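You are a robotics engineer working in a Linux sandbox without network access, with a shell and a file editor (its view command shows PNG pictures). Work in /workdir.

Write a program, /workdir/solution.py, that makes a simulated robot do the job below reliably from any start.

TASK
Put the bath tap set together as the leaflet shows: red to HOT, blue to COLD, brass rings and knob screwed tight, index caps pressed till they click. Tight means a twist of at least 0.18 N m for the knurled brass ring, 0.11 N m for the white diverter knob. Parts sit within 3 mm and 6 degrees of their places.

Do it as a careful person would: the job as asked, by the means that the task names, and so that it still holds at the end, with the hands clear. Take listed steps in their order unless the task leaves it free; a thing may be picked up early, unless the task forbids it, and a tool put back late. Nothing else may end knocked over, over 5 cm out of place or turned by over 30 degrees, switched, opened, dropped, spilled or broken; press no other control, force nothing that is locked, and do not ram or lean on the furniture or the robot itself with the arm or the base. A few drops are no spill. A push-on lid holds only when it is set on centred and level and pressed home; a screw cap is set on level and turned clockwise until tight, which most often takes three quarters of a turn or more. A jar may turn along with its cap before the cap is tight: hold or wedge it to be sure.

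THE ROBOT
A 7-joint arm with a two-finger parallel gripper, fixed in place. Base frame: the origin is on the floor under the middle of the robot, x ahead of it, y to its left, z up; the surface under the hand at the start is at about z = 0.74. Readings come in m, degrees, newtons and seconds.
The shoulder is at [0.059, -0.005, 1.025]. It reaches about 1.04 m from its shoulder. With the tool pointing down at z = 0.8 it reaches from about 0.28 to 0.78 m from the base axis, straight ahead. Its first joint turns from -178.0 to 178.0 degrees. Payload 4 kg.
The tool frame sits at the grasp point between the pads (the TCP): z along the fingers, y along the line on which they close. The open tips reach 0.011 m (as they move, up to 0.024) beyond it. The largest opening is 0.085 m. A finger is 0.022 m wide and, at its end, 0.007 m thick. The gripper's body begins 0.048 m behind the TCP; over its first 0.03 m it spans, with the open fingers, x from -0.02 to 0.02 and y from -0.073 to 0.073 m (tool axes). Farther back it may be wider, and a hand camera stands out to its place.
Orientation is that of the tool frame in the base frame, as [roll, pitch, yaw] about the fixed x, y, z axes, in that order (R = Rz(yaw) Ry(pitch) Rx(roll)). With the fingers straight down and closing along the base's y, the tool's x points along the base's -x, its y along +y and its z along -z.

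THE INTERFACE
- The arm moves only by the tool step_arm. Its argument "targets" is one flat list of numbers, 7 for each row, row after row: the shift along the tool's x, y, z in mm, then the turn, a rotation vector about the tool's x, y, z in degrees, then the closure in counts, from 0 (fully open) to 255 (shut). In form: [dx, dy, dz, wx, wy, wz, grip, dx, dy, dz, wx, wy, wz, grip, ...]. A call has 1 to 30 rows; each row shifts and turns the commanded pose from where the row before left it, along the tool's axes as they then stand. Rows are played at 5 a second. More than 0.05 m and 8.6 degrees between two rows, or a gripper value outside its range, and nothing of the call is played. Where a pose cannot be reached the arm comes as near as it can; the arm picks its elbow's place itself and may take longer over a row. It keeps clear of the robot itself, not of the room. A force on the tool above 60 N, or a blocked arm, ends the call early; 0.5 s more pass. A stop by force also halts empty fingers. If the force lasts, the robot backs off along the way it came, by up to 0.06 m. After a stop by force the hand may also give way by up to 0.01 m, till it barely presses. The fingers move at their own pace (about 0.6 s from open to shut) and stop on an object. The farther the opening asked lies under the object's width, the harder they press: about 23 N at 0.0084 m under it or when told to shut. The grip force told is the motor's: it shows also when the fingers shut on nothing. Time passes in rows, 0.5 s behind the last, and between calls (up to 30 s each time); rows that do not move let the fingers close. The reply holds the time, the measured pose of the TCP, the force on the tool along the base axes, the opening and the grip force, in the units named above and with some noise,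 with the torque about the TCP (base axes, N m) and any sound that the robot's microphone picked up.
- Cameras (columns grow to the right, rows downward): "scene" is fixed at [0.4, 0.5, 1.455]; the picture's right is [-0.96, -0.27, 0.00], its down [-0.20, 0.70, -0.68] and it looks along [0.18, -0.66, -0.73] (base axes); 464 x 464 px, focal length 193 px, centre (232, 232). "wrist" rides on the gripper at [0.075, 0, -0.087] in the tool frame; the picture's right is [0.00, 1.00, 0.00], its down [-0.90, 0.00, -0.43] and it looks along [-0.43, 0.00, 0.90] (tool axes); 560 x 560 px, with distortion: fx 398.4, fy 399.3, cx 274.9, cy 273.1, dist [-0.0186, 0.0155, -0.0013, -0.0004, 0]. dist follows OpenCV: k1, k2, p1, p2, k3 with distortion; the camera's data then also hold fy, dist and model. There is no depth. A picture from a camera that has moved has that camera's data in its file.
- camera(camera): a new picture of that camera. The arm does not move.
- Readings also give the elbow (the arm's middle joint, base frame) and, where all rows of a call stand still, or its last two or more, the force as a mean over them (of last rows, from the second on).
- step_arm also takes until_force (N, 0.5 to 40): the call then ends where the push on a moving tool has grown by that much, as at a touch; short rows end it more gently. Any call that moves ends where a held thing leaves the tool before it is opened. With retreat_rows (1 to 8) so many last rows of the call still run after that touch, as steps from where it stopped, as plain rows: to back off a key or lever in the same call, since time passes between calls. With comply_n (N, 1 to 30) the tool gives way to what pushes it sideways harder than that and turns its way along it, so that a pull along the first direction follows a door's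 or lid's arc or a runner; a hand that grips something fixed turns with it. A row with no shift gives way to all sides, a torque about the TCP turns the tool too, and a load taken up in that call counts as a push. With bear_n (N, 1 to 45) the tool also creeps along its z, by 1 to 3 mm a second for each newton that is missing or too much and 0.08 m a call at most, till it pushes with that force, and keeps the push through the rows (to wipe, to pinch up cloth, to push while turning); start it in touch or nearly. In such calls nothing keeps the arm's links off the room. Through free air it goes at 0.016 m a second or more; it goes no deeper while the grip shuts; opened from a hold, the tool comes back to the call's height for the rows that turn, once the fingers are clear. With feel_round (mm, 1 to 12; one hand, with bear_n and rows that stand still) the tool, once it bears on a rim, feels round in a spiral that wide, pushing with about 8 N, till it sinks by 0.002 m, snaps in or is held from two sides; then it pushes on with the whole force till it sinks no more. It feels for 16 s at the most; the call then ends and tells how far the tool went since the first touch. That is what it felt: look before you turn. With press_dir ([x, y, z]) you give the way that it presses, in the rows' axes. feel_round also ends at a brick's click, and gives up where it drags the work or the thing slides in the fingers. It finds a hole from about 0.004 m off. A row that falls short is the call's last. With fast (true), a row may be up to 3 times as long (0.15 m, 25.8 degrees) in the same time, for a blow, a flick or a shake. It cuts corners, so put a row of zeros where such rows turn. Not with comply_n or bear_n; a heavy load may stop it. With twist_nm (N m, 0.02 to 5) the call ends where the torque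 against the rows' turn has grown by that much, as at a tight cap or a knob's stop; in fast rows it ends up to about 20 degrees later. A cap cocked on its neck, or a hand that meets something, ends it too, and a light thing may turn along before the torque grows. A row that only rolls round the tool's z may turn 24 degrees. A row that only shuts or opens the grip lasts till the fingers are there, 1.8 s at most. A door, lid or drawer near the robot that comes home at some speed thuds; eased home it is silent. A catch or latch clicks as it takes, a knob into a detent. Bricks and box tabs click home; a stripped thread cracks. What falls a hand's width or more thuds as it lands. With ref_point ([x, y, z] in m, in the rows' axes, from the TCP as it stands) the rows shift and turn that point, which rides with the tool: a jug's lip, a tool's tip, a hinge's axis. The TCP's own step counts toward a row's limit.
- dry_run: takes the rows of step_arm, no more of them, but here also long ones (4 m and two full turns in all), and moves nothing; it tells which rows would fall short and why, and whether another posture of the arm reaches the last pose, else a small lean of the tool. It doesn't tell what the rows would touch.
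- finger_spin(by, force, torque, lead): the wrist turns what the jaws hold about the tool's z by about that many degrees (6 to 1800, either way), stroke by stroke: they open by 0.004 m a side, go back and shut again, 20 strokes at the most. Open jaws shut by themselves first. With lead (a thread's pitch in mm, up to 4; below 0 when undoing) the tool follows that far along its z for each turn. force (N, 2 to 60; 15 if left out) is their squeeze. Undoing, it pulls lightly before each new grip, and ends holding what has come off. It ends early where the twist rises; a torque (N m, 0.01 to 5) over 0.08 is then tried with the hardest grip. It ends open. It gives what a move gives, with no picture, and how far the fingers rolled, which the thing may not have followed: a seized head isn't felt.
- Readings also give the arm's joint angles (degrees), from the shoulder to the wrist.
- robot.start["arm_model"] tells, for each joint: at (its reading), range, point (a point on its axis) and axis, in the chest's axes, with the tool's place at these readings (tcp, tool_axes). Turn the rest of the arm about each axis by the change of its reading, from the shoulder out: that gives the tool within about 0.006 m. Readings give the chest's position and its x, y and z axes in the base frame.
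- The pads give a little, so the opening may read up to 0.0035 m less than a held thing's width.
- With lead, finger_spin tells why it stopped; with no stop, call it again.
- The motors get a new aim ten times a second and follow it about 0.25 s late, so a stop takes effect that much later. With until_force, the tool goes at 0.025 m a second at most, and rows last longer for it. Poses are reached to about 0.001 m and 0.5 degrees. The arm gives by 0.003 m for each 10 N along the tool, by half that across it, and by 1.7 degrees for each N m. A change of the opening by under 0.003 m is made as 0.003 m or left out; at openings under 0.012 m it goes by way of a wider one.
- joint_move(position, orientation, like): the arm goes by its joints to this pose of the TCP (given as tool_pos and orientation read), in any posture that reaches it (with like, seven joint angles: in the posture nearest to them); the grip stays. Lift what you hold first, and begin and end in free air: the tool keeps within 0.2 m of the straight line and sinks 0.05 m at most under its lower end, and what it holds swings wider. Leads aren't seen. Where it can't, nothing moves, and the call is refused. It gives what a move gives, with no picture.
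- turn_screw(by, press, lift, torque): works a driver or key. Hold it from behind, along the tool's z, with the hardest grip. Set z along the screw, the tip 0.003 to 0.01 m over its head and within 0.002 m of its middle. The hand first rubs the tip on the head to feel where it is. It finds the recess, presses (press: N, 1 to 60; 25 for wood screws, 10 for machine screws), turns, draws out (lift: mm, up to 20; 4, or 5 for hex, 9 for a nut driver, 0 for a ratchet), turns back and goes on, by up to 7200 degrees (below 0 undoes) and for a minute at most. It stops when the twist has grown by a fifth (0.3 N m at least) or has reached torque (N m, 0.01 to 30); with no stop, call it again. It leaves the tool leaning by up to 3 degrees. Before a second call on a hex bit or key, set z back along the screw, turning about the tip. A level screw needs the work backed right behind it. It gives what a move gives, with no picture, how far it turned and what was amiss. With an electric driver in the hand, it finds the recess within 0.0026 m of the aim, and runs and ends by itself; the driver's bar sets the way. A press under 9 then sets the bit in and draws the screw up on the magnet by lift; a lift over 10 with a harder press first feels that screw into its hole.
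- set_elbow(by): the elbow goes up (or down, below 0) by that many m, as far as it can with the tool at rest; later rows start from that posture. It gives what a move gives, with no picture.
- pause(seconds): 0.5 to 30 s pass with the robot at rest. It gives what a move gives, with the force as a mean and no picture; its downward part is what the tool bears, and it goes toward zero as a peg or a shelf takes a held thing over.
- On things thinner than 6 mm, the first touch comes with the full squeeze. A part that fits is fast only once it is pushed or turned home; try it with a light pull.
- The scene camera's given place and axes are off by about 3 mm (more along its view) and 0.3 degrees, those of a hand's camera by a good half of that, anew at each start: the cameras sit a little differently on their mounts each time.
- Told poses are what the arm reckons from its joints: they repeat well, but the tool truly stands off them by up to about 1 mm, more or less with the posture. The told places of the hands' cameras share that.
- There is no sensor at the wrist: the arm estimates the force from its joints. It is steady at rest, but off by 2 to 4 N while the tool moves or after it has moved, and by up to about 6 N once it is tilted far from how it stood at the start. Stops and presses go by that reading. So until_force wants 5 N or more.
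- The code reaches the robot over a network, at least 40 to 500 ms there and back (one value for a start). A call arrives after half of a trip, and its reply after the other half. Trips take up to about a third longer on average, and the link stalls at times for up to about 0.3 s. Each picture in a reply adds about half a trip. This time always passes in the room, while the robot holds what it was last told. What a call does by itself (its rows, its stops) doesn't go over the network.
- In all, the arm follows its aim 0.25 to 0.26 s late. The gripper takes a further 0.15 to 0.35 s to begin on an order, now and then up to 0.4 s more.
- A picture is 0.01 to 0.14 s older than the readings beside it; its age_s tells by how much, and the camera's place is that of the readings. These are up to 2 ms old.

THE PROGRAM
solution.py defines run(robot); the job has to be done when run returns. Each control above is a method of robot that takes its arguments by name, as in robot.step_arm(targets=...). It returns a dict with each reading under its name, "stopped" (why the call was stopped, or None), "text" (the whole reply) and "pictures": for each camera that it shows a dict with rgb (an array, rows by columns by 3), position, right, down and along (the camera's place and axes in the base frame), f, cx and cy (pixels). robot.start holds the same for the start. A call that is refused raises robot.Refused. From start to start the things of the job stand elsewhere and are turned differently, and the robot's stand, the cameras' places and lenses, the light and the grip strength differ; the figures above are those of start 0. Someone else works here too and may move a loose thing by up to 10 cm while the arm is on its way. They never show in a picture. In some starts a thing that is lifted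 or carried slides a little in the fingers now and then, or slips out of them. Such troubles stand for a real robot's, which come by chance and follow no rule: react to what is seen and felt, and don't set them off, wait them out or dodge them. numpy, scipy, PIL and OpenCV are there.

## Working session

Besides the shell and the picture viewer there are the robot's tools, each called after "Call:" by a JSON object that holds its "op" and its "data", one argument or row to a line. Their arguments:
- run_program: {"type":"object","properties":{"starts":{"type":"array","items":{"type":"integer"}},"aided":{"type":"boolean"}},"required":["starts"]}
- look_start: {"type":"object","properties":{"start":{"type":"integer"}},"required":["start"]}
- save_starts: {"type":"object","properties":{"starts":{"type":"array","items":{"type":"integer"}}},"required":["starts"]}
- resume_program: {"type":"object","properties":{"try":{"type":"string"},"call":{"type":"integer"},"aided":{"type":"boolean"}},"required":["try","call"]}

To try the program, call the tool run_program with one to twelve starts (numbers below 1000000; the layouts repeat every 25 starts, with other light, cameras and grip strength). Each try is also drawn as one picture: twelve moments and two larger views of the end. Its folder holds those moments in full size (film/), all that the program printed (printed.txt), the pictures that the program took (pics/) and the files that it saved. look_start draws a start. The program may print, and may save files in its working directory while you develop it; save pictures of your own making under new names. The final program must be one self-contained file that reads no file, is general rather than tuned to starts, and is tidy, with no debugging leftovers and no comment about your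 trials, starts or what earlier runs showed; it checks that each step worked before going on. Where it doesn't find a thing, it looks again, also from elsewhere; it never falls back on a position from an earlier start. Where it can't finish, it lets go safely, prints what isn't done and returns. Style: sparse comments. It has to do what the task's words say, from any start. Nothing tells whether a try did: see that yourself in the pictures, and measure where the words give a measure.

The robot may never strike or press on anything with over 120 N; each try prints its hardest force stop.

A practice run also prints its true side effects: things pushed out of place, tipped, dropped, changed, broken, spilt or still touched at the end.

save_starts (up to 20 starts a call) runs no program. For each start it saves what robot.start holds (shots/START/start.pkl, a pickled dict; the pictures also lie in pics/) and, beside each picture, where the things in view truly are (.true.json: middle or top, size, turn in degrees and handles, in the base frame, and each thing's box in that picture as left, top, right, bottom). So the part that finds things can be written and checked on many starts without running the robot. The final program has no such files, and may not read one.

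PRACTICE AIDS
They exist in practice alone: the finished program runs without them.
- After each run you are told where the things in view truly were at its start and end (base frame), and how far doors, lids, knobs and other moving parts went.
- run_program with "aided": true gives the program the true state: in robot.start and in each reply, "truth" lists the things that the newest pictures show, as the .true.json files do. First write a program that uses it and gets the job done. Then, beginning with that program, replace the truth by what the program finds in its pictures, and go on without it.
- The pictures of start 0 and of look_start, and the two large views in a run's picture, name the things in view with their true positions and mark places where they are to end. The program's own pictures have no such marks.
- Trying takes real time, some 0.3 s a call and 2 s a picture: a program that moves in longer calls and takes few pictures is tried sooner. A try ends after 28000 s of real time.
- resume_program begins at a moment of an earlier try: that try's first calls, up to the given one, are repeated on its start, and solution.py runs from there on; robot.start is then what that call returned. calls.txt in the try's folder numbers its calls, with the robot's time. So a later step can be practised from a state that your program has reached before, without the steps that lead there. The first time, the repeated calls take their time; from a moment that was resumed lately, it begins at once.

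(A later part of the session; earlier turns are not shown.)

```bash
cd /workdir && cat src/a_geometry.py src/b_shapes.py src/c_arm.py src/d_things.py
```

```text
from collections import namedtuple
from copy import copy
from functools import lru_cache
from itertools import product

import cv2
import numpy as np
from scipy.spatial.transform import Rotation as Rot

MM = 0.001
UP = np.array([0.0, 0.0, 1.0])


# ---------------------------------------------------------------- geometry

def unit(v):
    v = np.asarray(v, float)
    return v / np.maximum(np.linalg.norm(v, axis=-1, keepdims=True), 1e-12)


def turn(axis, degrees):
    return cv2.Rodrigues(unit(axis) * np.radians(degrees))[0]


def rotvec(R):
    return Rot.from_matrix(R).as_rotvec()


def heading(degrees):
    return np.array([np.cos(np.radians(degrees)), np.sin(np.radians(degrees)), 0.0])


def azimuth(v):
    return float(np.degrees(np.arctan2(v[1], v[0])))


def wrap(degrees, period=360.0):
    return (degrees + period / 2) % period - period / 2


def angle(a, b):
    return float(np.degrees(np.arccos(np.clip(unit(a) @ unit(b), -1, 1))))


def swing(a, b):
    """The smallest rotation that takes direction a to direction b."""
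    axis = np.cross(a, b)
    if np.linalg.norm(axis) < 1e-9:
        axis = np.cross(a, [0.36, 0.48, 0.8])
    return turn(axis, angle(a, b))


class Pose:
    def __init__(self, R=None, p=(0, 0, 0)):
        self.R = np.eye(3) if R is None else np.array(R, float)
        self.p = np.array(p, float)

    def __matmul__(self, other):
        return Pose(self.R @ other.R, self.R @ other.p + self.p)

    def __call__(self, points):
        return np.asarray(points, float) @ self.R.T + self.p

    def local(self, points):
        return (np.asarray(points, float) - self.p) @ self.R

    @property
    def inv(self):
        return Pose(self.R.T, -self.R.T @ self.p)

    @property
    def axis(self):
        return self.R[:, 2]

    def shifted(self, by):
        return Pose(self.R, self.p + by)

    def nudged(self, d):
        """Shifted by d[:3] and turned by d[3:] about its origin, along the outer axes."""
        return Pose(cv2.Rodrigues(np.array(d[3:], float))[0] @ self.R, self.p + d[:3])

    def turned(self, R, about):
        return Pose(R @ self.R, about + R @ (self.p - about))

    def offset(self, other):
        return np.r_[self.p - other.p, rotvec(self.R @ other.R.T)]
# ---------------------------------------------------------------- shapes (sizes in mm)

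def along(direction, origin=(0, 0, 0)):
    return Pose(swing(UP, unit(direction)), np.multiply(origin, MM))


class Turned:
    """A solid of revolution; its profile runs anticlockwise in (radius, height)."""

    def __init__(self, profile, frame=Pose(), crease=40, drawn=True):
        self.frame, self.drawn = frame, drawn
        v = self.profile = np.array(profile, float) * MM
        self.step = np.roll(v, -1, 0) - v
        d = unit(self.step)
        self.normal = np.c_[d[:, 1], -d[:, 0]]
        self.sharp = (d * np.roll(d, 1, 0)).sum(1) < np.cos(np.radians(crease))
        self.core = v - unit(self.normal + np.roll(self.normal, 1, 0)) * 0.25 * MM
        self.core[v[:, 0] == 0, 0] = 0
        counts = np.where(v[:, 0] > 0, np.clip(v[:, 0] / MM * 3.2, 16, 64), 0).astype(int)
        self.ring = np.repeat(np.arange(len(v)), counts)
        a = np.concatenate([np.arange(n) * 2 * np.pi / n for n in counts if n])
        r, z = v[self.ring].T
        self.ring_points = np.c_[r * np.cos(a), r * np.sin(a), z]
        self.ring_steps = np.c_[-np.sin(a), np.cos(a), 0 * a] * (2 * np.pi * r / counts[self.ring])[:, None]
        counts = np.where((d[:, 1] > 0.2) & (v[:, 0] + self.step[:, 0] / 2 > 0),
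                          np.linalg.norm(self.step, axis=1) / (2 * MM) + 0.5, 0).astype(int)
        self.side = np.tile(np.repeat(np.arange(len(v)), counts), 2)
        self.side_at = np.tile(np.concatenate([(np.arange(n) + 0.5) / max(n, 1) for n in counts]), 2)
        self.side_share = 1 / counts[self.side]
        self.corners = frame(self.ring_points[::2])

    def distance(self, points):
        q = self.frame.local(points)
        away = np.stack([np.hypot(q[..., 0], q[..., 1]), q[..., 2]], -1)[..., None, :] - self.profile
        over = away[..., 1] > 0
        beside = away[..., 0] < away[..., 1] * self.step[:, 0] / (self.step[:, 1] + 1e-12)
        inside = ((over != np.roll(over, -1, -1)) & beside).sum(-1) % 2
        away -= self.step * np.clip((away * self.step).sum(-1) / (self.step ** 2).sum(-1), 0, 1)[..., None]
        return np.linalg.norm(away, axis=-1).min(-1) * (1 - 2 * inside)

    def blocks(self, points, eye):
        q = self.frame.local(points)
        ray = self.frame.local(eye) - q
        r, z = self.core.T
        dr, dz = (np.roll(self.core, -1, 0) - self.core).T
        dz = np.where(np.abs(dz) < 1e-7, 1e-7, dz)
        # A ray meets a band of the surface where t = t0 + t1 * s, with s running along the band.
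        rise = np.where(np.abs(ray[:, 2:]) < 1e-5, 1e-5, ray[:, 2:])
        t0, t1 = (z - q[:, 2:]) / rise, dz / rise
        qq, qr, rr = [(u[:, :2] * w[:, :2]).sum(1)[:, None] for u, w in ((q, q), (q, ray), (ray, ray))]
        a = rr * t1 ** 2 - dr ** 2 + 1e-20
        b = (qr + rr * t0) * t1 - r * dr
        square = b * b - a * (qq + 2 * qr * t0 + rr * t0 ** 2 - r ** 2)
        s = (-b + np.sqrt(np.abs(square)) * np.array([1, -1])[:, None, None]) / a
        t = t0 + t1 * s
        return ((square > 0) & (s >= 0) & (s <= 1) & (t > 0) & (t < 1)).any((0, 2))

    def edges(self, eye):
        """Points on its creases and outline, the stretch that each stands for, and which face the eye."""
        e = self.frame.local(eye)
        k = self.ring
        r, z = self.profile[k].T
        to_eye = np.c_[self.ring_points[:, :2] @ e[:2] / r - r, e[2] - z]
        after, before = [(to_eye * self.normal[i]).sum(1) > 0 for i in (k, k - 1)]
        shown = (after ^ before) | (after & before & self.sharp[k])
        k = self.side
        r, z = (self.profile[k] + self.step[k] * self.side_at[:, None]).T
        c = (r - self.normal[k, 1] / self.normal[k, 0] * (e[2] - z)) / (np.hypot(e[0], e[1]) + 1e-9)
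        a = np.arctan2(e[1], e[0]) + np.repeat([1, -1], len(k) // 2) * np.arccos(np.clip(c, -1, 1))
        dr, dz = self.step[k].T * self.side_share
        points = np.r_[self.ring_points, np.c_[r * np.cos(a), r * np.sin(a), z]]
        steps = np.r_[self.ring_steps, np.c_[dr * np.cos(a), dr * np.sin(a), dz]]
        return self.frame(points), steps @ self.frame.R.T, np.r_[shown, np.abs(c) < 1]

    def skin(self, spacing):
        points = []
        for start, step in zip(self.profile, self.step):
            for r, z in start + step * np.arange(0, 1, spacing / np.linalg.norm(step))[:, None]:
                a = np.linspace(0, 2 * np.pi, int(7 * r / spacing) + 1, endpoint=False)
                points.append(np.c_[r * np.cos(a), r * np.sin(a), z + 0 * a])
        return self.frame(np.concatenate(points))


def rod(radius, low, high, frame=Pose(), drawn=True):
    return Turned([(0, low), (radius, low), (radius, high), (0, high)], frame, drawn=drawn)


class Box:
    """Only the border of its top is drawn, with a point every `drawn` mm."""

    def __init__(self, x, y, z, frame=Pose(), drawn=0):
        spans = np.sort([x, y, z]) * MM
        self.frame = frame @ Pose(p=spans.mean(1))
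        self.half = (spans[:, 1] - spans[:, 0]) / 2
        self.drawn = drawn
        self.corners = self.frame(np.array(list(product((-1, 1), repeat=3))) * self.half)

    def distance(self, points):
        q = np.abs(self.frame.local(points)) - self.half
        return np.linalg.norm(np.maximum(q, 0), axis=-1) + np.minimum(q.max(-1), 0)

    def blocks(self, points, eye):
        q = self.frame.local(points)
        ray = self.frame.local(eye) - q + 1e-12
        half = np.maximum(self.half - 0.25 * MM, 0)
        a, b = (-half - q) / ray, (half - q) / ray
        return np.maximum(np.minimum(a, b).max(1), 0) < np.minimum(np.maximum(a, b).min(1), 1)

    def edges(self, eye):
        top = self.corners[[1, 5, 7, 3]]
        sides = np.roll(top, -1, 0) - top
        counts = (np.linalg.norm(sides, axis=1) / (self.drawn * MM)).astype(int)
        points = np.concatenate([c + np.linspace(0.06, 0.94, n)[:, None] * s for c, s, n in zip(top, sides, counts)])
        return points, np.repeat(sides / counts[:, None], counts, 0), np.ones(len(points), bool)

    def skin(self, spacing):
        axes = [np.linspace(-1, 1, int(2 * h / spacing) + 2) for h in self.half]
        grid = np.array(list(product(*axes)))
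        return self.frame(grid[np.abs(grid).max(1) == 1] * self.half)


class Shape:
    def __init__(self, *pieces):
        self.pieces = pieces
        self.corners = np.concatenate([piece.corners for piece in pieces])
        self.low, self.high = self.corners.min(0), self.corners.max(0)
        self.middle = (self.low + self.high) / 2
        self.size = np.linalg.norm(self.corners - self.middle, axis=1).max()
        self.seen = {}

    def distance(self, points):
        return np.min([piece.distance(points) for piece in self.pieces], 0)

    def blocks(self, points, eye):
        return np.any([piece.blocks(points, eye) for piece in self.pieces], 0)

    def edges(self, eye):
        key = tuple(np.round(eye / (4 * MM)))
        if key not in self.seen:
            if len(self.seen) > 1500:
                self.seen.clear()
            points, steps, shown = map(np.concatenate, zip(*[p.edges(eye) for p in self.pieces if p.drawn]))
            shown[shown] = ~self.blocks(points[shown], eye)
            self.seen[key] = points[shown], steps[shown]
        return self.seen[key]


def tip_depth(opening):
    """How far the finger tips reach beyond the TCP."""
    return np.sqrt(0.0575 ** 2 - (opening / 2 - 0.0055) ** 2) - 0.033


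@lru_cache(None)
def hand_pieces(opening_mm):
    """The fingers, then the rest of the hand, in the tool's frame."""
    y, z = opening_mm / 2, tip_depth(opening_mm * MM) / MM

    def link(half_width, half_thick, a, b):
        d = np.subtract(b, a)
        frame = Pose(turn([1, 0, 0], np.degrees(np.arctan2(-d[0], d[1]))), np.array([0, *a]) * MM)
        return Box((-half_width, half_width), (-half_thick, half_thick), (-5, np.hypot(*d) + 5), frame)
    boxes = []
    for s in (-1, 1):
        boxes += [Box((-11, 11), (s * y, s * (y + 7.5)), (z - 38, z)),
                  link(10, 3.5, (s * (y + 7), z - 13), (s * (y + 12), z - 42)),
                  link(14, 6, (s * (y + 8), z - 45), (s * (y + 25), z - 51)),
                  link(19.5, 6, (s * 12.7, -77), (s * (y + 8), z - 45)),
                  link(14, 6, (s * (56 + y / 7), -64 - y / 1.9), (s * (y + 25), z - 51))]
    return boxes + [Box((-20, 20), (-28, 28), (-80, -52)),
                    Box((-28, 28), (-40, 40), (-100, -75)),
                    rod(39, -140, -92), rod(46, -330, -140),
                    Box((-57, -38), (-16, 16), (-120, -84)),
                    Box((-15, 15), (-15, 15), (-26, 0), Pose(turn([0, 1, 0], -25.5), (0.075, 0, -0.087))),
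                    Box((40, 85), (-48, 48), (-200, -145))]
# ---------------------------------------------------------------- arm

SHOULDER = np.array([0.06, 0.0, 1.025])
UPPER_ARM, FOREARM, HAND = 0.421, 0.314, 0.31
WIDEST = 0.085


def tool_axes(pointing, yaw):
    """Fingers along `pointing`; swung back to straight down, the camera's side would head to `yaw`."""
    return swing(-UP, pointing) @ turn(UP, yaw) @ np.diag([1.0, -1.0, -1.0])


def posture(pose):
    """Joint angles that reach the pose with the elbow up, or None."""
    span = pose.p - HAND * pose.axis - SHOULDER
    far = np.linalg.norm(span)
    if not 0.26 < far < 0.715:
        return None
    base = azimuth(span)
    bend = np.degrees(np.arccos((far ** 2 - UPPER_ARM ** 2 - FOREARM ** 2) / (2 * UPPER_ARM * FOREARM)))
    shoulder = angle(UP, span) - np.degrees(np.arcsin(FOREARM * np.sin(np.radians(bend)) / far))
    across = heading(base + 90)
    forearm = turn(across, shoulder + bend) @ UP
    hinge = unit(np.cross(forearm, pose.axis))
    twist = np.degrees(np.arctan2(np.cross(hinge, across) @ forearm, hinge @ across))
    roll = np.degrees(np.arctan2(pose.R[:, 0] @ hinge, -pose.R[:, 1] @ hinge))
    return np.array([base, shoulder, 0, bend, twist, angle(forearm, pose.axis), roll])


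def strain(pose):
    """How awkward a pose is for the arm; infinite where it is out of reach."""
    q = posture(pose)
    if q is None or q[5] > 108 or abs(q[4]) > 150 or abs(q[6]) > 160:
        return np.inf
    excess = [(42 - q[3]) / 14, (28 - q[5]) / 10, (q[5] - 95) / 12, (abs(q[4]) - 90) / 40, (abs(q[6]) - 110) / 45]
    return float(np.sum(np.maximum(excess, 0) ** 2))


class Arm:
    """Keeps track of the commanded pose (`aim`), from which all rows count."""

    def __init__(self, robot):
        self.robot = robot
        self.opening, self.clicks = WIDEST, 0
        self.read(robot.start)
        self.resync()

    def read(self, reply):
        self.reply = reply
        self.pose = Pose(Rot.from_euler("xyz", reply["orientation"], degrees=True).as_matrix(), reply["tool_pos"])
        self.force = np.array(reply["force"])
        self.width = reply["gripper_width"]
        self.joints = np.array(reply["joint angles"])
        self.clicks += any("heard" in line and ("snap" in line or "click" in line) for line in reply["text"].splitlines())
        return reply["stopped"]

    def resync(self):
        self.aim, self.settled = self.pose, 1

    def row(self, shift=(0, 0, 0), spin=(0, 0, 0), opening=None):
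        opening = self.opening if opening is None else opening
        return [*np.divide(shift, MM), *spin, np.clip((WIDEST - opening) / WIDEST * 255, 0, 255)]

    def play(self, rows, **options):
        for first in range(0, len(rows), 30):
            targets = [float(x) for row in rows[first:first + 30] for x in row]
            stopped = self.read(self.robot.step_arm(targets=targets, **options))
            if stopped:
                return stopped

    def between(self, start, goal, roll):
        """Poses from start to goal, turning the way that the last joint allows."""
        ends = []
        for pose, near in ((start, roll), (goal, None)):
            lean = swing(-UP, pose.axis)
            q = posture(pose)
            near = near if near is not None else 0 if q is None else q[6]
            middle = azimuth(pose.p - SHOULDER) + near
            ends.append(np.r_[pose.p, rotvec(lean), middle + wrap(azimuth(lean.T @ pose.R[:, 0]) - middle)])

        def at(share):
            v = ends[0] + share * (ends[1] - ends[0])
            return Pose(cv2.Rodrigues(v[3:6])[0] @ tool_axes(-UP, v[6]), v[:3])
        change = ends[1] - ends[0]
        return at, np.hypot(np.degrees(np.linalg.norm(change[3:6])), change[6])

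    def move(self, *goals, step=0.048, sweep=8.0, rest=0, **options):
        rows, here, roll = [], self.aim, self.joints[6]
        for goal in goals:
            at, degrees = self.between(here, goal, roll)
            count = int(max(np.linalg.norm(goal.p - here.p) / step, degrees / sweep)) + 1
            for i in range(count):
                there = at((i + 1) / count)
                change = here.inv @ there
                rows.append(self.row(change.p, np.degrees(rotvec(change.R))))
                here = there
            roll = None
        stopped = self.play(rows + [self.row()] * rest, **options)
        miss = self.pose.offset(here)
        if stopped or np.linalg.norm(miss[:3]) > 4 * MM or np.linalg.norm(miss[3:]) > 0.04:
            self.resync()
        else:
            self.settled += 1
            self.aim = here.nudged(miss / self.settled)
        return stopped

    def settle(self, goal, **options):
        """Moves to the goal and takes out what is left of the error."""
        stopped = self.move(goal, rest=1, **options)
        for _ in range(2):
            miss = self.pose.offset(goal)
            if stopped or np.linalg.norm(miss[:2]) < 0.3 * MM and np.linalg.norm(miss[3:]) < 0.01:
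                break
            self.resync()
            stopped = self.move(goal, rest=1, **options)
        return stopped

    def bear(self, force, direction, rows=8, **options):
        """Pushes that way with that force, and stays pressed on."""
        stopped = self.play([self.row()] * rows, bear_n=force, press_dir=(direction @ self.pose.R).tolist(), **options)
        self.aim, self.settled = self.pose.shifted(direction * 0.3 * MM * force), 1
        return stopped

    def grip(self, opening):
        self.opening = opening
        self.play([self.row()])

    def spin(self, **options):
        stopped = self.read(self.robot.finger_spin(**options))
        self.resync()
        return stopped

    def unwind(self, goal):
        """Goes to a pose in free air by the joints, ending with the elbow up."""
        self.read(self.robot.joint_move(position=goal.p.tolist(), like=posture(goal).tolist(),
                                        orientation=Rot.from_matrix(goal.R).as_euler("xyz", degrees=True).tolist()))
        self.resync()

    def raise_elbow(self):
        if abs(self.joints[2]) > 35:
            self.read(self.robot.set_elbow(by=0.15))
# ---------------------------------------------------------------- the tap set

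TABLE, BOARD_TOP = 0.74, 0.75
BOARD = Shape(Box((-325, 325), (-120, 120), (-10, 0), drawn=12))
HOT, MIDDLE, COLD = -0.075, 0.0, 0.075
LABELS = {"red": np.array([HOT, -0.04, 0.022]), "blue": np.array([COLD, -0.04, 0.022])}
PLINTH = Box((-125, 125), (-50, 50), (0, 20), drawn=6)
FITTINGS = [
    *[Turned([(0, 26), (30, 26), (25.05, 31.5), (25.05, 72.1), (17.4, 72.1), (17.4, 84), (13.8, 84), (13.8, 58), (0, 58)],
             Pose(p=(x, 0, 0)), crease=30) for x in (HOT, COLD)],
    *[Box((x / MM - 25, x / MM + 25), (-47, -33), (20, 22.4), drawn=3) for x in (HOT, COLD)],
    rod(14, 60, 78.4), Turned([(0, 78.4), (2.9, 78.4), (2.9, 103.5), (1.5, 105), (0, 105)], crease=60),
    rod(15, -50, 50, along((1, 0, 0), (0, 0, 48)), False), rod(20, 26, 60, drawn=False),
    rod(11.5, 0, 112, along((0, -1, 0.08), (0, 0, 44)), False),
    rod(12, 0, 32, along((0, -0.3, -1), (0, -110, 57)), False)]
BODY = Shape(PLINTH, *FITTINGS)
PLINTH_SIDES = [Box(x, y, (0, 21)) for s in (-1, 1) for x, y in (((-125, 125), (48 * s, 50 * s)), ((123 * s, 125 * s), (-50, 50)))]


class Kind:
    """A sort of part. Its origin is the middle of its foot, which has the radius `foot`.

    `bands` are where to grip it (radius, from, to) and `tips` how high the finger tips stay once it is on the body.
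    It can lie at the tilts in `rests`, looks the same every `period` degrees and is seated with `push` newtons."""

    def __init__(self, name, shape, colours, bands, foot, tips, rests=(0, 90, 180), period=0, push=0, follows_stem=False):
        self.name, self.shape, self.colours, self.rests = name, shape, colours, rests
        self.period, self.push, self.follows_stem = period, push, follows_stem
        self.bands, self.foot, self.tips = np.array(bands) * MM, foot * MM, tips * MM
        self.points = np.concatenate([piece.skin(5 * MM) for piece in shape.pieces])
        self.mouth = Shape(rod(shape.pieces[0].profile[0, 0] / MM or foot, 0, 0.1))


STEM = Shape(Turned([(0, 35.7), (3.95, 35.7), (3.95, 74.3), (3.1, 76), (0, 76)], crease=70))


def cartridge(colour):
    return Kind(f"{colour} cartridge", Shape(rod(12.5, 0, 35.7), *STEM.pieces), {colour: 1, "brass": 0.6, "white": -0.3},
                [(3.95, 40, 72), (12.5, 0, 35)], 12.5, 42, (0, 90), push=16)


def index_cap(colour):
    dome = Turned([(4.4, 0), (10.4, 0), (10.4, 10.5), (7, 12.3), (0, 13), (0, 8), (4.4, 8)], crease=70)
    return Kind(f"{colour} index cap", Shape(dome), {colour: 1}, [(10.4, 0, 10.5)], 10.4, 3, follows_stem=True)


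def cross_handle():
    spoke = [(0, 11.5), (3.4, 11.5), (3.4, 19.5), (5.2, 22), (5.2, 26), (4.1, 27), (0, 27)]
    spokes = [Turned(spoke, along(heading(90 * i), (0, 0, 17)), crease=80) for i in range(4)]
    hub = Turned([(4.4, 0), (11.8, 0), (11.8, 24), (4.4, 24)])
    return Kind("cross handle", Shape(hub, *spokes), {"grey": 1, "white": 1, "dark": 0.3, "green": -0.2, "wood": -0.4},
                [(29, 13, 21)], 11.8, 9, (0, 180), period=90, push=8, follows_stem=True)


RED_CARTRIDGE, BLUE_CARTRIDGE = cartridge("red"), cartridge("blue")
RED_CAP, BLUE_CAP = index_cap("red"), index_cap("blue")
HANDLE = cross_handle()
RING = Kind("brass ring", Shape(Turned([(18, 0), (20.4, 0), (20.4, 21.3), (6.35, 21.3), (6.35, 18.5), (18, 18.5)])),
            {"brass": 1, "white": 0.7, "dark": 0.2, "green": -0.3, "wood": -0.4}, [(20.4, 0, 21)], 20.4, 8)
SHROUD = Kind("chrome shroud",
              Shape(Turned([(21.2, 0), (24.2, 0), (24.2, 25.7), (17, 30), (6.35, 31), (6.35, 28),
                            (15, 26.8), (18.5, 25), (20.3, 23), (21.2, 20)], crease=30)),
              {"grey": 1, "white": 1, "dark": 0.3, "green": -0.1, "wood": -0.2}, [(24, 0, 25)], 24, 8, push=8)
COLLAR = Kind("black collar", Shape(Turned([(3.5, 0), (10.8, 0), (10.8, 16), (3.5, 16)])),
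              {"dark": 1, "grey": 0.5, "brass": 0, "wood": -0.6}, [(10.8, 0, 16)], 10.8, 4, (0, 90), push=8)
KNOB = Kind("white knob",
            Shape(Turned([(3.25, 0), (9.1, 0), (13.95, 7.7), (13.95, 20.6), (9.1, 24.9), (0, 25), (0, 12), (3.25, 12)], crease=52)),
            {"white": 1, "grey": 0.6, "wood": -0.6}, [(13.95, 8, 20.5)], 9.1, 6)


class Step:
    """Heights of the part's foot over the body's: level with the `top` of what guides it, `threaded` on that,
    at `rest`, and `home`, once screwed or pressed."""

    def __init__(self, kind, x, top, threaded, rest, home=None, lead=0, torque=0):
        self.kind, self.x, self.lead, self.torque = kind, x, lead, torque
        self.top, self.threaded, self.rest, self.home = np.array([top, threaded, rest, home or rest]) * MM
        self.name = kind.name + {HOT: " (HOT)", MIDDLE: "", COLD: " (COLD)"}[x]


LEAFLET = [[Step(RED_CARTRIDGE, HOT, 84, 78, 58), Step(BLUE_CARTRIDGE, COLD, 84, 78, 58)],
           [Step(RING, x, 134, 110, 81, 75, lead=1.5, torque=0.27) for x in (HOT, COLD)],
           [Step(SHROUD, x, 134, 101, 72.1) for x in (HOT, COLD)],
           [Step(COLLAR, MIDDLE, 105, 100, 78.4)],
           [Step(KNOB, MIDDLE, 105, 102, 100, 94.4, lead=1.0, torque=0.17)],
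           [Step(HANDLE, x, 134, 128, 103) for x in (HOT, COLD)],
           [Step(RED_CAP, HOT, 134, 130, 128, 127), Step(BLUE_CAP, COLD, 134, 130, 128, 127)]]
```

```bash
cd /workdir && cat src/e_view.py
```

```text
# ---------------------------------------------------------------- pictures

COLOURS = ["blue", "red", "brass", "wood", "green", "other", "white", "dark", "grey"]
BOARD_COLOUR = np.array([66, 88, 73])


def classify(image):
    r, g, b = image.transpose(2, 0, 1) + 4
    warm, yellow, light = np.log(r / g), np.log(g / b), (r + g + b) / 3
    rules = [yellow < -0.17,
             (warm > 0.38) & (yellow < warm - 0.12),
             yellow > np.clip(0.4 + warm, 0.42, 0.72),
             (warm > 0.11) & (yellow > 0.14) & (light > 56) & (light < 205),
             (warm < -0.14) & (light < 115) & (light > 28),
             warm < -0.25,
             light > 175,
             light < 92]
    return np.select(rules, range(len(rules)), len(rules))


def disc(radius):
    return cv2.getStructuringElement(cv2.MORPH_ELLIPSE, (2 * radius + 1,) * 2)


class Lens:
    """What has been learnt about a camera during this run."""

    def __init__(self):
        self.mount = Pose()
        self.gain = np.ones(3)
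        self.slack = 18


class View:
    def __init__(self, picture, lens, tool=None, opening=WIDEST):
        self.lens, self.tool, self.opening = lens, tool, opening
        u, _, vt = np.linalg.svd(np.c_[picture["right"], picture["down"], picture["along"]])
        self.told = Pose(u @ vt, picture["position"])
        self.image = cv2.GaussianBlur(picture["rgb"].astype(np.float32), (0, 0), 0.7)
        self.scale = np.array([picture["f"], picture.get("fy", picture["f"])])
        self.centre = np.array([picture["cx"], picture["cy"]])
        self.dist = np.array(picture.get("dist", np.zeros(5)), float)
        self.update()

    def update(self):
        self.pose = self.told @ self.lens.mount
        self.colours = classify(cv2.GaussianBlur(self.image, (0, 0), 0.7) * self.lens.gain)
        dx, dy = [cv2.Sobel(np.sqrt(self.image * self.lens.gain + 10), -1, *d) * 2.5 for d in ((1, 0), (0, 1))]
        grain = np.stack([(dx * dx - dy * dy).sum(2), 2 * (dx * dy).sum(2)], -1)
        self.grain = cv2.GaussianBlur(grain / (np.linalg.norm(grain, axis=2, keepdims=True) + 100), (0, 0), 1.2)
        self.free = np.pad(np.ones(np.subtract(self.colours.shape, 6), np.uint8), 3)
        if self.tool is not None:
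            hand = self.silhouette(hand_pieces(round(self.opening / MM))[:11], self.tool)
            self.free &= 1 - cv2.dilate(hand, disc(self.lens.slack))

    def without(self, things, margin=2):
        """The same view, with these (pieces, pose) left out of account."""
        other = copy(self)
        for pieces, pose in things:
            other.free = other.free & (1 - cv2.dilate(self.silhouette(pieces, pose), disc(margin)))
        return other

    def project(self, points, pose=None):
        q = (pose or self.pose).local(points)
        x, y = [np.clip(q[..., i] / np.maximum(q[..., 2], 0.01), -3, 3) for i in (0, 1)]
        k1, k2, p1, p2 = self.dist[:4]
        r = x * x + y * y
        g = 1 + k1 * np.minimum(r, 1.5) + k2 * np.minimum(r, 1.5) ** 2
        return np.stack([x * g + 2 * p1 * x * y + p2 * (r + 2 * x * x),
                         y * g + 2 * p2 * x * y + p1 * (r + 2 * y * y)], -1) * self.scale + self.centre

    def ground(self, pixels, z):
        """Where the rays through the pixels meet the level z."""
        flat = (np.reshape(pixels, (-1, 2)) - self.centre) / self.scale
        r = (flat ** 2).sum(1, keepdims=True)
        rays = np.c_[flat / (1 + self.dist[0] * r + self.dist[1] * r ** 2), np.ones(len(flat))] @ self.pose.R.T
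        return self.pose.p + rays * (z - self.pose.p[2]) / np.minimum(rays[:, 2:], -0.05)

    def pick(self, layer, pixels):
        at = np.clip(np.round(pixels), 0, np.subtract(layer.shape[1::-1], 1)).astype(int)
        return layer[at[..., 1], at[..., 0]]

    def shows(self, points):
        return self.pick(self.free, self.project(points)) > 0

    def has(self, *colours):
        return np.isin(self.colours, [COLOURS.index(c) for c in colours]).astype(np.uint8) & self.free

    def blobs(self, mask):
        count, index = cv2.connectedComponents(mask)
        sizes = np.bincount(index.ravel())
        return [np.argwhere(index == i)[:, ::-1] for i in range(1, count) if sizes[i] > 40]

    def density(self, point):
        """Pixels per millimetre at that place."""
        return self.scale[0] / self.pose.local(point)[2] * MM

    def silhouette(self, pieces, pose):
        mask = np.zeros(self.image.shape[:2], np.uint8)
        for piece in pieces:
            hull = cv2.convexHull(np.round(self.project(pose(piece.corners)) * 8).astype(np.int32))
            cv2.fillConvexPoly(mask, hull, 1, cv2.LINE_8, 3)
        return mask

    def cover(self, kind, pose, shifts):
        """How much of the part's outline has its colours (in mm2) at each of the shifts, and how much is in view."""
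        mask = self.silhouette(kind.shape.pieces, pose)
        x, y, w, h = cv2.boundingRect(mask)
        if not w:
            return np.zeros(len(shifts)), 0.0
        middle = pose(kind.shape.middle)
        moves = self.project(middle + shifts) - self.project(middle)
        pad = int(np.abs(moves).max()) + 1
        window = slice(max(y - pad, 0), y + h + pad), slice(max(x - pad, 0), x + w + pad)
        worth = np.float32([kind.colours.get(c, -1) for c in COLOURS])[self.colours[window]] * self.free[window]
        sums = cv2.filter2D(worth, -1, mask[y:y + h, x:x + w].astype(np.float32), borderType=cv2.BORDER_CONSTANT)
        sums = self.pick(sums, moves + (x + w // 2 - window[1].start, y + h // 2 - window[0].start))
        return sums / self.density(middle) ** 2, (mask & self.free).sum() / self.density(middle) ** 2

    def contour(self, shape, pose, others=()):
        """The shape's edge points that nothing hides: in its own frame, in pixels, and their steps in pixels."""
        points, steps = shape.edges(pose.local(self.pose.p))
        world = pose(points)
        pixels = self.project(world)
        keep = self.pick(self.free, pixels) > 0
        for other, where in others:
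            keep[keep] = ~other.blocks(where.local(world[keep]), where.local(self.pose.p))
        ahead = self.project(pose(points[keep] + 0.01 * steps[keep]))
        return points[keep], pixels[keep], (ahead - pixels[keep]) * 100

    def echo(self, shape, pose, shifts):
        """Roughly how many millimetres of the shape's edges meet edges that run the same way, at each of the shifts."""
        _, pixels, steps = self.contour(shape, pose)
        middle, (x, y) = pose(shape.middle), steps[::2].T
        grain = self.pick(self.grain, pixels[::2, None] + self.project(middle + shifts) - self.project(middle))
        expected = np.c_[y * y - x * x, -2 * x * y] / (np.hypot(x, y)[:, None] + 1e-9)
        return 2 * np.einsum("psk,pk->s", grain, expected) / self.density(middle)

    def match(self, pixels, steps, reach):
        """For each point: the edge's normal, how far along it the picture's edge lies, and how clear that is."""
        across = unit(steps)[:, ::-1] * [-1, 1]
        offsets = np.arange(-reach - 1, reach + 1.01, 0.5)
        spots = (pixels[:, None] + across[:, None] * offsets[:, None]).astype(np.float32)
        aside = unit(steps)[:, None].astype(np.float32)
        line = sum(cv2.remap(self.image, spots + k * aside, None, cv2.INTER_LINEAR) for k in (-1, 0, 1))
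        line = np.sqrt(line * self.lens.gain / 3 + 10)
        slope = np.linalg.norm(line[:, 2:] - line[:, :-2], axis=2) * 20
        before, here, after = slope[:, :-2], slope[:, 1:-1], slope[:, 2:]
        offsets = offsets[2:-2]
        merit = ((here >= before) & (here >= after)) * self.pick(self.free, spots[:, 2:-2]) * np.minimum(here, 25)
        merit = merit * np.exp(-0.5 * (offsets / (0.6 * reach)) ** 2)
        best = np.arange(len(pixels)), merit.argmax(1)
        a, b, c = before[best], here[best], after[best]
        miss = offsets[best[1]] + np.clip(0.25 * (a - c) / np.minimum(a - 2 * b + c, -1e-6), -0.25, 0.25)
        return across, miss, np.clip((b - 3) / 12, 0, 1) * (merit[best] > 0)


def best_shift(kind, poses, shifts, views, odds=1):
    """The merit of the pose and shift that best lay the part on the pictures, and that shifted pose."""
    merits = odds * np.array([sum(v.cover(kind, pose, shifts)[0] / 12 + v.echo(kind.shape, pose, shifts) for v in views)
                              for pose in poses])
    return merits.max(), poses[merits.max(1).argmax()].shifted(shifts[merits.max(0).argmax()])


def align(kind, pose, turns, shifts, views):
    """Tries each of the turns (degrees, axis) both ways and keeps what suits the pictures best."""
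    for degrees, axis in turns:
        poses = [pose.turned(turn(axis, a), pose(kind.shape.middle)) for a in (0, -degrees, degrees)]
        pose = best_shift(kind, poses, shifts, views)[1]
    return pose


def fit(shape, views, place, spread, reaches, others=(), mount=None):
    """The values, 0 give or take `spread`, for which place(values) lays the shape on the pictures' edges.

    With `mount`, the camera's place on the hand depends on the values too."""
    values = np.zeros(len(spread))
    prior = np.diag(1 / np.square(spread))
    for reach in reaches:
        tried = values + 1e-5 * np.eye(len(values))
        pose, poses = place(values), [place(v) for v in tried]
        normal, pull = prior.copy(), -prior @ values
        for view in views:
            if mount:
                view.pose = view.told @ mount(values)
            points, pixels, steps = view.contour(shape, pose, others)
            if len(points):
                across, miss, clear = view.match(pixels, steps, reach)
                weight = clear / (1 + (miss / (0.3 * reach)) ** 2) * np.minimum(np.linalg.norm(steps, axis=1), 8) / 3
                moved = ([view.project(p(points), view.told @ mount(v)) for p, v in zip(poses, tried)] if mount
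                         else view.project([p(points) for p in poses]))
                rate = ((moved - pixels) * across).sum(2) / 1e-5
                normal += (rate * weight) @ rate.T
                pull += rate @ (weight * miss)
        values = values + np.linalg.solve(normal, pull)
    return values


def outline(shape, pose, views, others=()):
    """How many millimetres of the shape's edges the pictures bear out, and how many they should show."""
    seen, total = 0.0, 1e-6
    for view in views:
        points, pixels, steps = view.contour(shape, pose, others)
        if len(points):
            density = view.density(pose(shape.middle))
            _, miss, clear = view.match(pixels, steps, max(2, round(density)))
            length = np.linalg.norm(steps, axis=1) / density
            seen += length @ (clear * np.exp(-0.5 * (miss / (0.6 + 0.25 * density)) ** 2))
            total += length.sum()
    return seen, total


class Sighting:
    """A part at some pose, with how well the pictures agree."""

    def __init__(self, kind, pose, views, others=()):
        self.kind, self.pose = kind, pose
        covers = [view.cover(kind, pose, np.zeros((1, 3))) for view in views]
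        covered, area = sum(c[0] for c, _ in covers), sum(a for _, a in covers)
        seen, length = outline(kind.shape, pose, views, others)
        self.colour, self.edge, self.length = covered / max(area, 1), seen / length, length
        self.score = covered / 8 + seen - 0.3 * length
        self.in_view = max([view.shows(pose(kind.points)).mean() for view in views], default=0)

    @property
    def middle(self):
        return self.pose(self.kind.shape.middle)

    @property
    def tilt(self):
        return angle(self.pose.axis, UP)
```

```bash
cd /workdir && cat src/f_world.py
```

```text
# ---------------------------------------------------------------- what is where

STOCK = {RED_CARTRIDGE: 1, BLUE_CARTRIDGE: 1, RING: 2, SHROUD: 2, COLLAR: 1, KNOB: 1, HANDLE: 2, RED_CAP: 1, BLUE_CAP: 1}
CELL = 0.01
GRID = np.stack([*np.meshgrid(*[np.arange(-120, 121) * CELL] * 2), np.full((241, 241), TABLE + 5 * MM)], -1)


def slid(pose):
    """For fitting something that stands flat: a shift along x and y and a turn about the vertical."""
    return lambda v: pose.nudged([v[0], v[1], 0, 0, 0, v[2]])


def level_grid(reach, step):
    steps = np.arange(-reach, reach + step / 2, step)
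    return np.array([(x, y, 0) for x in steps for y in steps])


def find_board(views):
    """Where the board's outline best has green just inside it and none just outside."""
    green = np.zeros(GRID.shape[:2], np.float32)
    for view in views:
        r, g, b = view.pick(view.image, view.project(GRID)).transpose(2, 0, 1) + 4
        green[(g > 1.12 * r) & (g > b) & view.shows(GRID)] = 1
    around, best = GRID[80:161, 80:161], (0.0, None)
    for yaw in range(0, 180, 3):
        frame = Pose(turn(UP, yaw), (0, 0, BOARD_TOP))
        out = np.abs(frame.local(around)[..., :2]) - BOARD.high[:2]
        rim = -np.sign(out.max(2)) * (np.abs(out.max(2)) < 0.03) * np.where(out.argmax(2), 1, 2)
        fits = cv2.filter2D(green, -1, np.float32(rim / rim[rim > 0].sum()))
        row, column = np.unravel_index(fits.argmax(), fits.shape)
        if fits.max() > best[0]:
            best = fits.max(), frame.shifted(GRID[row, column] * [1, 1, 0])
    return best[1] if best[0] > 0.25 else None


Fitted = namedtuple("Fitted", "step kind pose")


class World:
    def __init__(self, board):
        self.board = board
        self.body = None
        self.bare = np.zeros(GRID.shape[:2], bool)
        self.clutter = np.ones(GRID.shape[:2])
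        self.loose, self.fitted, self.doubtful = [], [], []

    # -- the board, the body and what stands around them

    def settle_board(self, views):
        lens = views[0].lens
        spots = self.board(level_grid(0.3, 0.01) * [1, 0.3, 1])
        shades = np.concatenate([v.pick(v.image, v.project(spots))[v.shows(spots)] for v in views])
        lens.gain = BOARD_COLOUR / np.median(shades[shades[:, 1] > shades[:, 0]], 0)
        for view in views:
            view.update()
        place = slid(self.board)
        self.board = place(fit(BOARD, views, place, [0.02, 0.02, 0.05], [25, 16, 10, 6, 4]))

    def find_body(self, views):
        """Each patch that could be a label suggests where the body stands."""
        guesses = [self.body] if self.body else []
        for view, (colour, label) in product(views, LABELS.items()):
            for blob in view.blobs(cv2.morphologyEx(view.has(colour), cv2.MORPH_CLOSE, disc(2))):
                (x, y), sides, yaw = cv2.minAreaRect(np.float32(view.ground(blob, BOARD_TOP + label[2])[:, :2] / MM))
                if 36 < max(sides) < 62 and 8 < min(sides) < 24:
                    for flip in (0, 180):
                        R = turn(UP, yaw + flip + 90 * (sides[1] > sides[0]))
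                        guess = Pose(R, np.array([x * MM, y * MM, BOARD_TOP + label[2]]) - R @ label)
                        if all(np.linalg.norm(guess.p - other.p) > 6 * MM for other in guesses):
                            guesses.append(guess)
        fits = [self.fit_body(guess, views) for guess in guesses]
        merit, pose = max(fits, key=lambda f: f[0], default=(0, None))
        if merit > 0:
            self.body = pose
        return merit > 0

    def board_edge(self, point):
        """The outward direction of the board's long edge nearest to the point, and how far beyond it that lies."""
        across = self.board.local(point)[1]
        return self.board.R[:, 1] * np.sign(across), abs(across) - 0.12

    def stances(self, guess):
        """The body stands flat or, where it overhangs the board, perhaps with one end down on the table."""
        flat = Pose(turn(UP, azimuth(guess.R[:, 0])), (*guess.p[:2], BOARD_TOP))
        outward, beyond = self.board_edge(flat.p)
        ends = beyond + (flat(PLINTH.corners) - flat.p) @ outward
        if ends.min() > 0:
            return [flat.shifted((TABLE - BOARD_TOP) * UP)]
        if beyond < -0.03:
            return [flat]
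        hinge = Pose(p=flat.p - beyond * outward)
        tip = Pose(turn(np.cross(UP, outward), np.degrees((BOARD_TOP - TABLE) / ends.max())))
        return [flat, hinge @ tip @ hinge.inv @ flat]

    def fit_body(self, guess, views, as_it_stood=False):
        views = [view.without(self.fitted_pieces(guess), 4) for view in views]
        shifts, fits = level_grid(0.012, MM), []
        for stance in [guess] if as_it_stood else self.stances(guess):
            tries = [stance.nudged([0, 0, 0, 0, 0, a]) for a in (-0.04, -0.02, 0, 0.02, 0.04)]
            echoes = np.array([sum(view.echo(BODY, pose, shifts) for view in views) for pose in tries])
            place = slid(tries[echoes.max(1).argmax()].shifted(shifts[echoes.max(0).argmax()]))
            pose = place(fit(BODY, views, place, [0.005, 0.005, 0.05], [4, 3, 2, 2]))
            seen, length = outline(BODY, pose, views)
            fits.append((seen - (0.35 if stance.axis[2] > 0.9999 else 0.38) * length - 20, pose))
        return max(fits, key=lambda f: f[0])

    def track_body(self, views):
        """One close picture can't tell the stances apart."""
        merit, pose = self.fit_body(self.body, views, len(views) == 1)
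        if merit > 0:
            self.body = pose
        return merit > 0

    def calibrate(self, views):
        """Finds the camera's true place on the hand from how the body seems to shift as the hand rolls."""
        rates, shifts = [0.05 * np.eye(5)], [np.zeros(5)]
        for view in views:
            merit, pose = self.fit_body(self.body, [view])
            if merit > 0:
                ray = pose.p + 0.06 * UP - view.pose.p
                rates.append(np.c_[np.eye(2), ((np.outer(ray, UP) / ray[2] - np.eye(3)) @ view.pose.R)[:2]])
                shifts.append((pose.p - self.body.p)[:2])
        rough = np.linalg.lstsq(np.concatenate(rates), np.concatenate(shifts))[0]
        place, lens = slid(self.body.shifted([*rough[:2], 0])), views[0].lens

        def mount(v):
            return lens.mount.shifted(rough[2:]).nudged(v[3:])
        values = fit(BODY, views, place, [0.01, 0.01, 0.1] + [0.003] * 3 + [0.004] * 3, [5, 4, 3, 3, 2, 2], mount=mount)
        self.body, lens.mount, lens.slack = place(values), mount(values), 4
        for view in views:
            view.update()
        return all(self.shows_body(view) for view in views)

    def shows_body(self, view):
        seen, length = outline(BODY, self.body, [view.without(self.fitted_pieces(self.body), 4)])
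        return seen > 0.42 * length + 20

    def map_clutter(self, views):
        """Signed distance from the large patches beside the board that no picture has shown to be bare table."""
        self.bare |= BOARD.distance(self.board.local(GRID)) < CELL
        self.bare |= BODY.distance(self.body.local(GRID)) < 0.05
        for view in views:
            wood = view.pick(cv2.blur(np.float32(view.has("wood")), (5, 5)), view.project(GRID)) > 0.9
            # Brown that doesn't join up with the table is print on the leaflet.
            patch = cv2.connectedComponents(np.uint8(wood), connectivity=4)[1]
            self.bare |= np.isin(patch, patch[wood & self.bare])
        taken = cv2.morphologyEx(np.uint8(~self.bare), cv2.MORPH_CLOSE, disc(1))
        taken = cv2.morphologyEx(taken, cv2.MORPH_OPEN, disc(4))
        outside, inside = [cv2.distanceTransform(m, cv2.DIST_L2, 5) for m in (1 - taken, taken)]
        self.clutter = (outside - inside) * CELL

    def from_clutter(self, points):
        """Whatever stands around is taken to lean away from the board, as the leaflet does."""
        q = self.board.local(points)
        away = unit(np.stack([q[..., 0] - np.clip(q[..., 0], -0.22, 0.22), q[..., 1], 0 * q[..., 2]], -1))
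        foot = self.board(q - away * np.clip(q[..., 2:], 0, 0.27) / 2)
        at = np.clip(np.round(foot[..., :2] / CELL).astype(int) + 120, 0, 240)
        return np.maximum(self.clutter[at[..., 1], at[..., 0]], q[..., 2] - 0.27)

    def level(self, point):
        """The height of what a thing would stand on there."""
        if PLINTH.distance(self.body.local(point) * [1, 1, 0] + 0.01 * UP) < 0:
            return self.body.p[2] + 22 * MM
        return BOARD_TOP if BOARD.distance(self.board.local(point) * [1, 1, 0] - 0.005 * UP) < 0 else TABLE

    def fitted_pieces(self, body):
        return [(s.kind.shape.pieces, body @ s.pose) for s in self.fitted]

    def past_body(self, view):
        return view.without([(FITTINGS + PLINTH_SIDES, self.body), *self.fitted_pieces(self.body)])

    # -- the loose parts

    def rest(self, kind, R, middle, level):
        low = (kind.shape.corners @ R[2]).min()
        return Pose(R, (*(middle - R @ kind.shape.middle)[:2], level - low))

    def attitudes(self, kind, spot, closely):
        """Levels and orientations in which a part could lie there; the flat ones come marked."""
        around = level_grid(kind.shape.size, kind.shape.size / 2)
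        levels = np.array([self.level(spot + shift) for shift in around])
        poses = [(level, tilt, way, True) for level, tilt in product(set(levels), kind.rests)
                 for way in (range(0, 360, 20 if closely else 30) if tilt % 180 else [0])]
        if np.ptp(levels):
            downhill = azimuth((levels.mean() - levels) @ around)
            poses += [(levels.min(), tilt, downhill + way, False) for tilt in (16, 32, 65, 115, 148, 164)
                      for way in (-25, 0, 25)]
        if closely:
            poses += [(levels.min(), tilt, way, False) for tilt in (55, 125) for way in range(0, 360, 45)]
        for level, tilt, way, flat in poses:
            for spin in range(0, kind.period or 1, 15 if flat else 30) if tilt <= max(kind.rests) else ():
                yield level, turn(heading(way + 90), tilt) @ turn(UP, spin), flat

    def weigh(self, kind, place, spread, views, odds):
        """Fits the part closely. Its score counts how likely it is to lie so, and whether its bore shows if it should."""
        middle = place(np.zeros(6))(kind.shape.middle)
        density = np.mean([view.density(middle) for view in views])
        reaches = [max(2, round(mm * density)) for mm in (4, 3, 2, 1.5, 1, 1)]
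        found = Sighting(kind, place(fit(kind.shape, views, place, spread, reaches)), views)
        seen, length = outline(kind.mouth, found.pose, views, [(kind.shape, found.pose)])
        found.score = (found.score + 4 * min(seen - 0.55 * length, 0)) * odds
        return found

    def refine(self, kind, pose, level, flat, views):
        pose = best_shift(kind, [pose], level_grid(9 * MM, MM), views)[1]
        if abs(pose.axis[2]) < 0.9:
            pose = align(kind, pose, [(9, UP), (4, UP)], level_grid(5 * MM, MM), views)

        def place(v):
            R = cv2.Rodrigues(v[3:])[0] @ pose.R
            return self.rest(kind, R, pose(kind.shape.middle) + v[:3], level).shifted(v[2] * UP)
        lean = 0.25 if not flat else 0.02 if abs(pose.axis[2]) < 0.1 else 1e-6
        spread = [0.01, 0.01, 1e-6 if flat else 0.5 * MM, lean, lean, 0.3]
        return self.weigh(kind, place, spread, views, 0.92 if not flat else 0.95 if pose.axis[2] < 0.9 else 1)

    def refine_freely(self, kind, pose, views):
        """For a part that leans on something: only the pictures tell its height."""
        shifts = np.array(list(product(np.arange(-6, 7, 1.5) * MM, repeat=3)))
        pose = align(kind, pose, product((20, 10, 5), np.eye(3)), shifts, views)

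        def place(v):
            return pose.turned(cv2.Rodrigues(v[3:])[0], pose(kind.shape.middle)).shifted(v[:3])
        return self.weigh(kind, place, [0.01] * 3 + [0.25] * 3, views, 0.86)

    def recognise(self, kind, spot, views, closely):
        """The best way to lay a part of this kind on what the pictures show near the spot."""
        shifts = level_grid(min(0.008 + kind.shape.size, 0.028), 2 * MM)
        guesses = [(*best_shift(kind, [self.rest(kind, R, spot, level)], shifts, views), level, flat)
                   for level, R, flat in self.attitudes(kind, spot, closely)]
        guesses.sort(key=lambda g: -g[0])
        groups, found = [], []

        def unsure():
            return closely and all(s.edge < 0.72 for s in found)
        for merit, pose, level, flat in guesses:
            group = flat, level, round(pose.axis[2]) if flat else pose.axis[2] > 0
            if not found or unsure() and len(found) < 30 or group not in groups and merit > 0.7 * guesses[0][0]:
                groups.append(group)
                found.append(self.refine(kind, pose, level, flat, views))
                if closely and abs(pose.axis[2]) < 0.1 and found[-1].edge > 0.5:
                    found.append(self.refine(kind, found[-1].pose.turned(turn(UP, 180), found[-1].middle), level, flat, views))
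        if unsure() and len(views) > 1:
            leaning = [self.refine_freely(kind, s.pose, views) for s in sorted(found, key=lambda s: -s.score)[:3]]
            found += [s for s in leaning if s.edge > 0.56 and s.in_view > 0.6]
        return max(found, key=lambda s: s.score)

    def candidates(self, spot, views):
        """The kinds whose colours and size suit what is at the spot."""
        shifts, covers = level_grid(0.02, 2 * MM), {}
        for kind in STOCK:
            poses = [self.rest(kind, turn(UP, a), spot, self.level(spot)) for a in range(0, kind.period or 1, 30)]
            covers[kind] = max(sum(view.cover(kind, pose, shifts)[0] for view in views).max() for pose in poses)
        return [kind for kind in STOCK if covers[kind] > max(0.5 * max(covers.values()), 40)]

    def patches(self, views):
        """What the pictures show that is neither board nor table, as (view number, pixels); upright sights first."""
        patches = []
        for i, view in enumerate(views):
            mask = view.free - view.has("green", "wood")
            mask[mask > 0] = self.from_clutter(view.ground(np.argwhere(mask)[:, ::-1], TABLE)) > CELL
            for blob in view.blobs(cv2.morphologyEx(mask, cv2.MORPH_OPEN, disc(2))):
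                spot = view.ground(blob.mean(0), BOARD_TOP)[0]
                if len(blob) / view.density(spot) ** 2 < 7000:
                    patches.append((angle(view.pose.p - spot, UP), i, blob))
        return [patch[1:] for patch in sorted(patches, key=lambda patch: patch[0])]

    def credible(self, part, closely):
        plain = part.in_view > 0.6 and part.colour > 0.3 and part.edge > 0.42
        sharp = part.in_view > 0.3 and part.colour > 0.1 and part.edge > 0.5 + 12 / part.length
        return ((plain or sharp) and self.from_clutter(part.middle) > (-0.015 if sharp and closely else 0)
                and BODY.distance(self.body.local(part.pose(part.kind.points))).min() > -4 * MM)

    def observe(self, views, focus=None):
        """Brings the loose parts up to date with the pictures; those at the focus are measured closely."""
        def close(point):
            return focus is not None and np.linalg.norm((point - focus)[:2]) < 0.035

        def showing(point):
            return [view for view in views if view.shows(point)][:4]

        def accept(part, among):
            among.append(part)
            views[:] = [view.without([(part.kind.shape.pieces, part.pose)], 3) for view in views]
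        views = [self.past_body(view) for view in views]
        found, unseen, tried = [], [], []
        for part in self.loose:
            clear = [view for view in views if view.shows(part.pose(part.kind.points)).mean() > 0.8]
            again = Sighting(part.kind, part.pose, clear)
            if not close(part.middle) and (not clear or again.colour > 0.3 and again.edge > 0.25):
                accept(part, found if clear else unseen)
        patches = self.patches(views)
        while patches:
            i, blob = patches.pop(0)
            blob = blob[views[i].pick(views[i].free, blob) > 0]
            if not len(blob):
                continue
            spot = views[i].ground(blob.mean(0), BOARD_TOP + 0.01)[0]
            if (len(blob) / views[i].density(spot) ** 2 < 70 or not showing(spot)
                    or any(np.linalg.norm(spot - other) < 0.006 for other in tried)):
                continue
            tried.append(spot)
            options = [self.recognise(kind, spot, showing(spot), close(spot))
                       for kind in self.candidates(spot, showing(spot))]
            best = max(options, key=lambda s: s.score * min(s.edge, 0.45) ** 2, default=None)
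            if best and self.credible(best, close(spot)):
                accept(best, found)
                patches.append((i, blob))
            else:
                self.doubtful += [s for s in options if self.from_clutter(s.middle) > 2 * CELL]
        self.loose = []
        for part in sorted(found, key=lambda s: -s.edge * s.in_view) + unseen:
            if [s.kind for s in self.loose + self.fitted].count(part.kind) < STOCK[part.kind]:
                self.loose.append(part)

    def still_shows(self, part, view):
        views, place = [self.past_body(view)], slid(part.pose)
        seen, length = outline(part.kind.shape, place(fit(part.kind.shape, views, place, [MM, MM, 0.02], [5, 3])), views)
        return seen > 0.38 * length - 5

    # -- parts on the body and in the hand

    def on_seat(self, step, views):
        """The step's part, if it is somewhere on the line above its seat."""
        kind, seat = step.kind, self.body @ Pose(p=(step.x, 0, step.home))
        others = [(s.kind.shape, self.body @ s.pose) for s in self.fitted if s.step.x == step.x and s.step is not step]
        others.append((BODY, self.body))
        views = [view.without([(shape.pieces, pose) for shape, pose in others if pose.p[2] > seat.p[2] + 0.015])
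                 for view in views]
        heights = np.arange(-MM, step.top + 3 * MM - step.home, MM)[:, None, None] * UP
        shifts = (heights + level_grid(3 * MM, MM)).reshape(-1, 3) @ seat.R.T
        guess = best_shift(kind, [seat @ Pose(turn(UP, spin)) for spin in range(0, kind.period or 1, 15)], shifts, views)[1]
        sightings = []
        for pose in (guess, seat, seat.shifted((step.rest - step.home) * seat.axis)):
            values = fit(kind.shape, views, pose.nudged, [MM, MM, 3 * MM, 0.04, 0.04, 0.1], [7, 5, 4, 3, 2, 2], others)
            sightings.append(Sighting(kind, pose.nudged(values), views, others))
        best = max(sightings, key=lambda s: s.score)
        return best if best.edge > 0.42 and best.colour > 0.15 else None

    def guide(self, step, view):
        """The frame of what the step's part slides onto: the cartridge's stem may lean in its socket."""
        stack = [s for s in self.fitted if s.step.x == step.x]
        if step.x == MIDDLE or not stack:
            return self.body @ Pose(p=(step.x, 0, 0))
        cartridge, pose = stack[0], self.body @ stack[0].pose
        others = [(s.kind.shape, self.body @ s.pose) for s in stack[1:]]

        def place(v):
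            return pose.nudged([0, 0, 0, *v, 0])
        pose = place(fit(STEM, [view], place, [0.015, 0.015], [7, 5, 4, 3, 2], others))
        return Pose(swing(self.body.axis, pose.axis) @ self.body.R, pose([0, 0, -cartridge.pose.p[2]]))

    def in_hand(self, kind, expected, view):
        """Where the part sits in the tool's frame; it may have sagged, slid or swung between the pads."""
        pad = np.array([0, 0, tip_depth(view.opening) - 0.008])
        down, snug = -UP @ view.tool.R, [0.4 * MM, 0.2 * MM, 0.4 * MM, 0.015]

        def measure(start, spread):
            def place(v):
                return view.tool @ start.turned(turn([0, 1, 0], np.degrees(v[3])), pad).shifted(v[:3] + v[4] * down)
            return Sighting(kind, place(fit(kind.shape, [view], place, spread, [8, 6, 4, 3, 3])), [view])
        firm = measure(expected, snug + [1e-6])
        options = [(0.08, measure(expected.shifted(sag * MM * down), snug + [2 * MM])) for sag in range(-6, 25, 3)]
        shifts, guesses = level_grid(0.018, MM)[:, [0, 2, 1]], []
        for pitch in range(-40, 41, 8):
            pose = view.tool @ expected.turned(turn([0, 1, 0], pitch), pad)
            merit, pose = best_shift(kind, [pose], shifts @ view.tool.R.T, [view], 1 - np.abs(shifts) @ [12, 0, 4])
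            guesses.append((merit, 0.14 + abs(pitch) / 200, view.tool.inv @ pose))
        options += [(doubt, measure(pose, [2 * MM, 0.2 * MM, 3 * MM, 0.1, 1e-6]))
                    for _, doubt, pose in sorted(guesses, key=lambda g: -g[0])[:4]]
        best = max([(0, firm)] + options, key=lambda o: o[1].edge * min(o[1].length / firm.length, 1) - o[0])[1]
        return view.tool.inv @ best.pose if best.edge > 0.35 else None

    # -- room to move

    def gaps(self, points, ignore=None):
        """Each point's distance from the firm things. The level surfaces are known better and count as farther."""
        gaps = np.minimum(points[:, 2] - TABLE, BOARD.distance(self.board.local(points))) + 3 * MM
        things = [(s.kind.shape, s.pose) for s in self.loose if s is not ignore]
        if self.body:
            things += [(BODY, self.body)] + [(s.kind.shape, self.body @ s.pose) for s in self.fitted]
        for shape, pose in things:
            q = pose.local(points)
            near = ((q > shape.low - 0.03) & (q < shape.high + 0.03)).all(1)
            if near.any():
                gaps[near] = np.minimum(gaps[near], shape.distance(q[near]))
        return gaps
```

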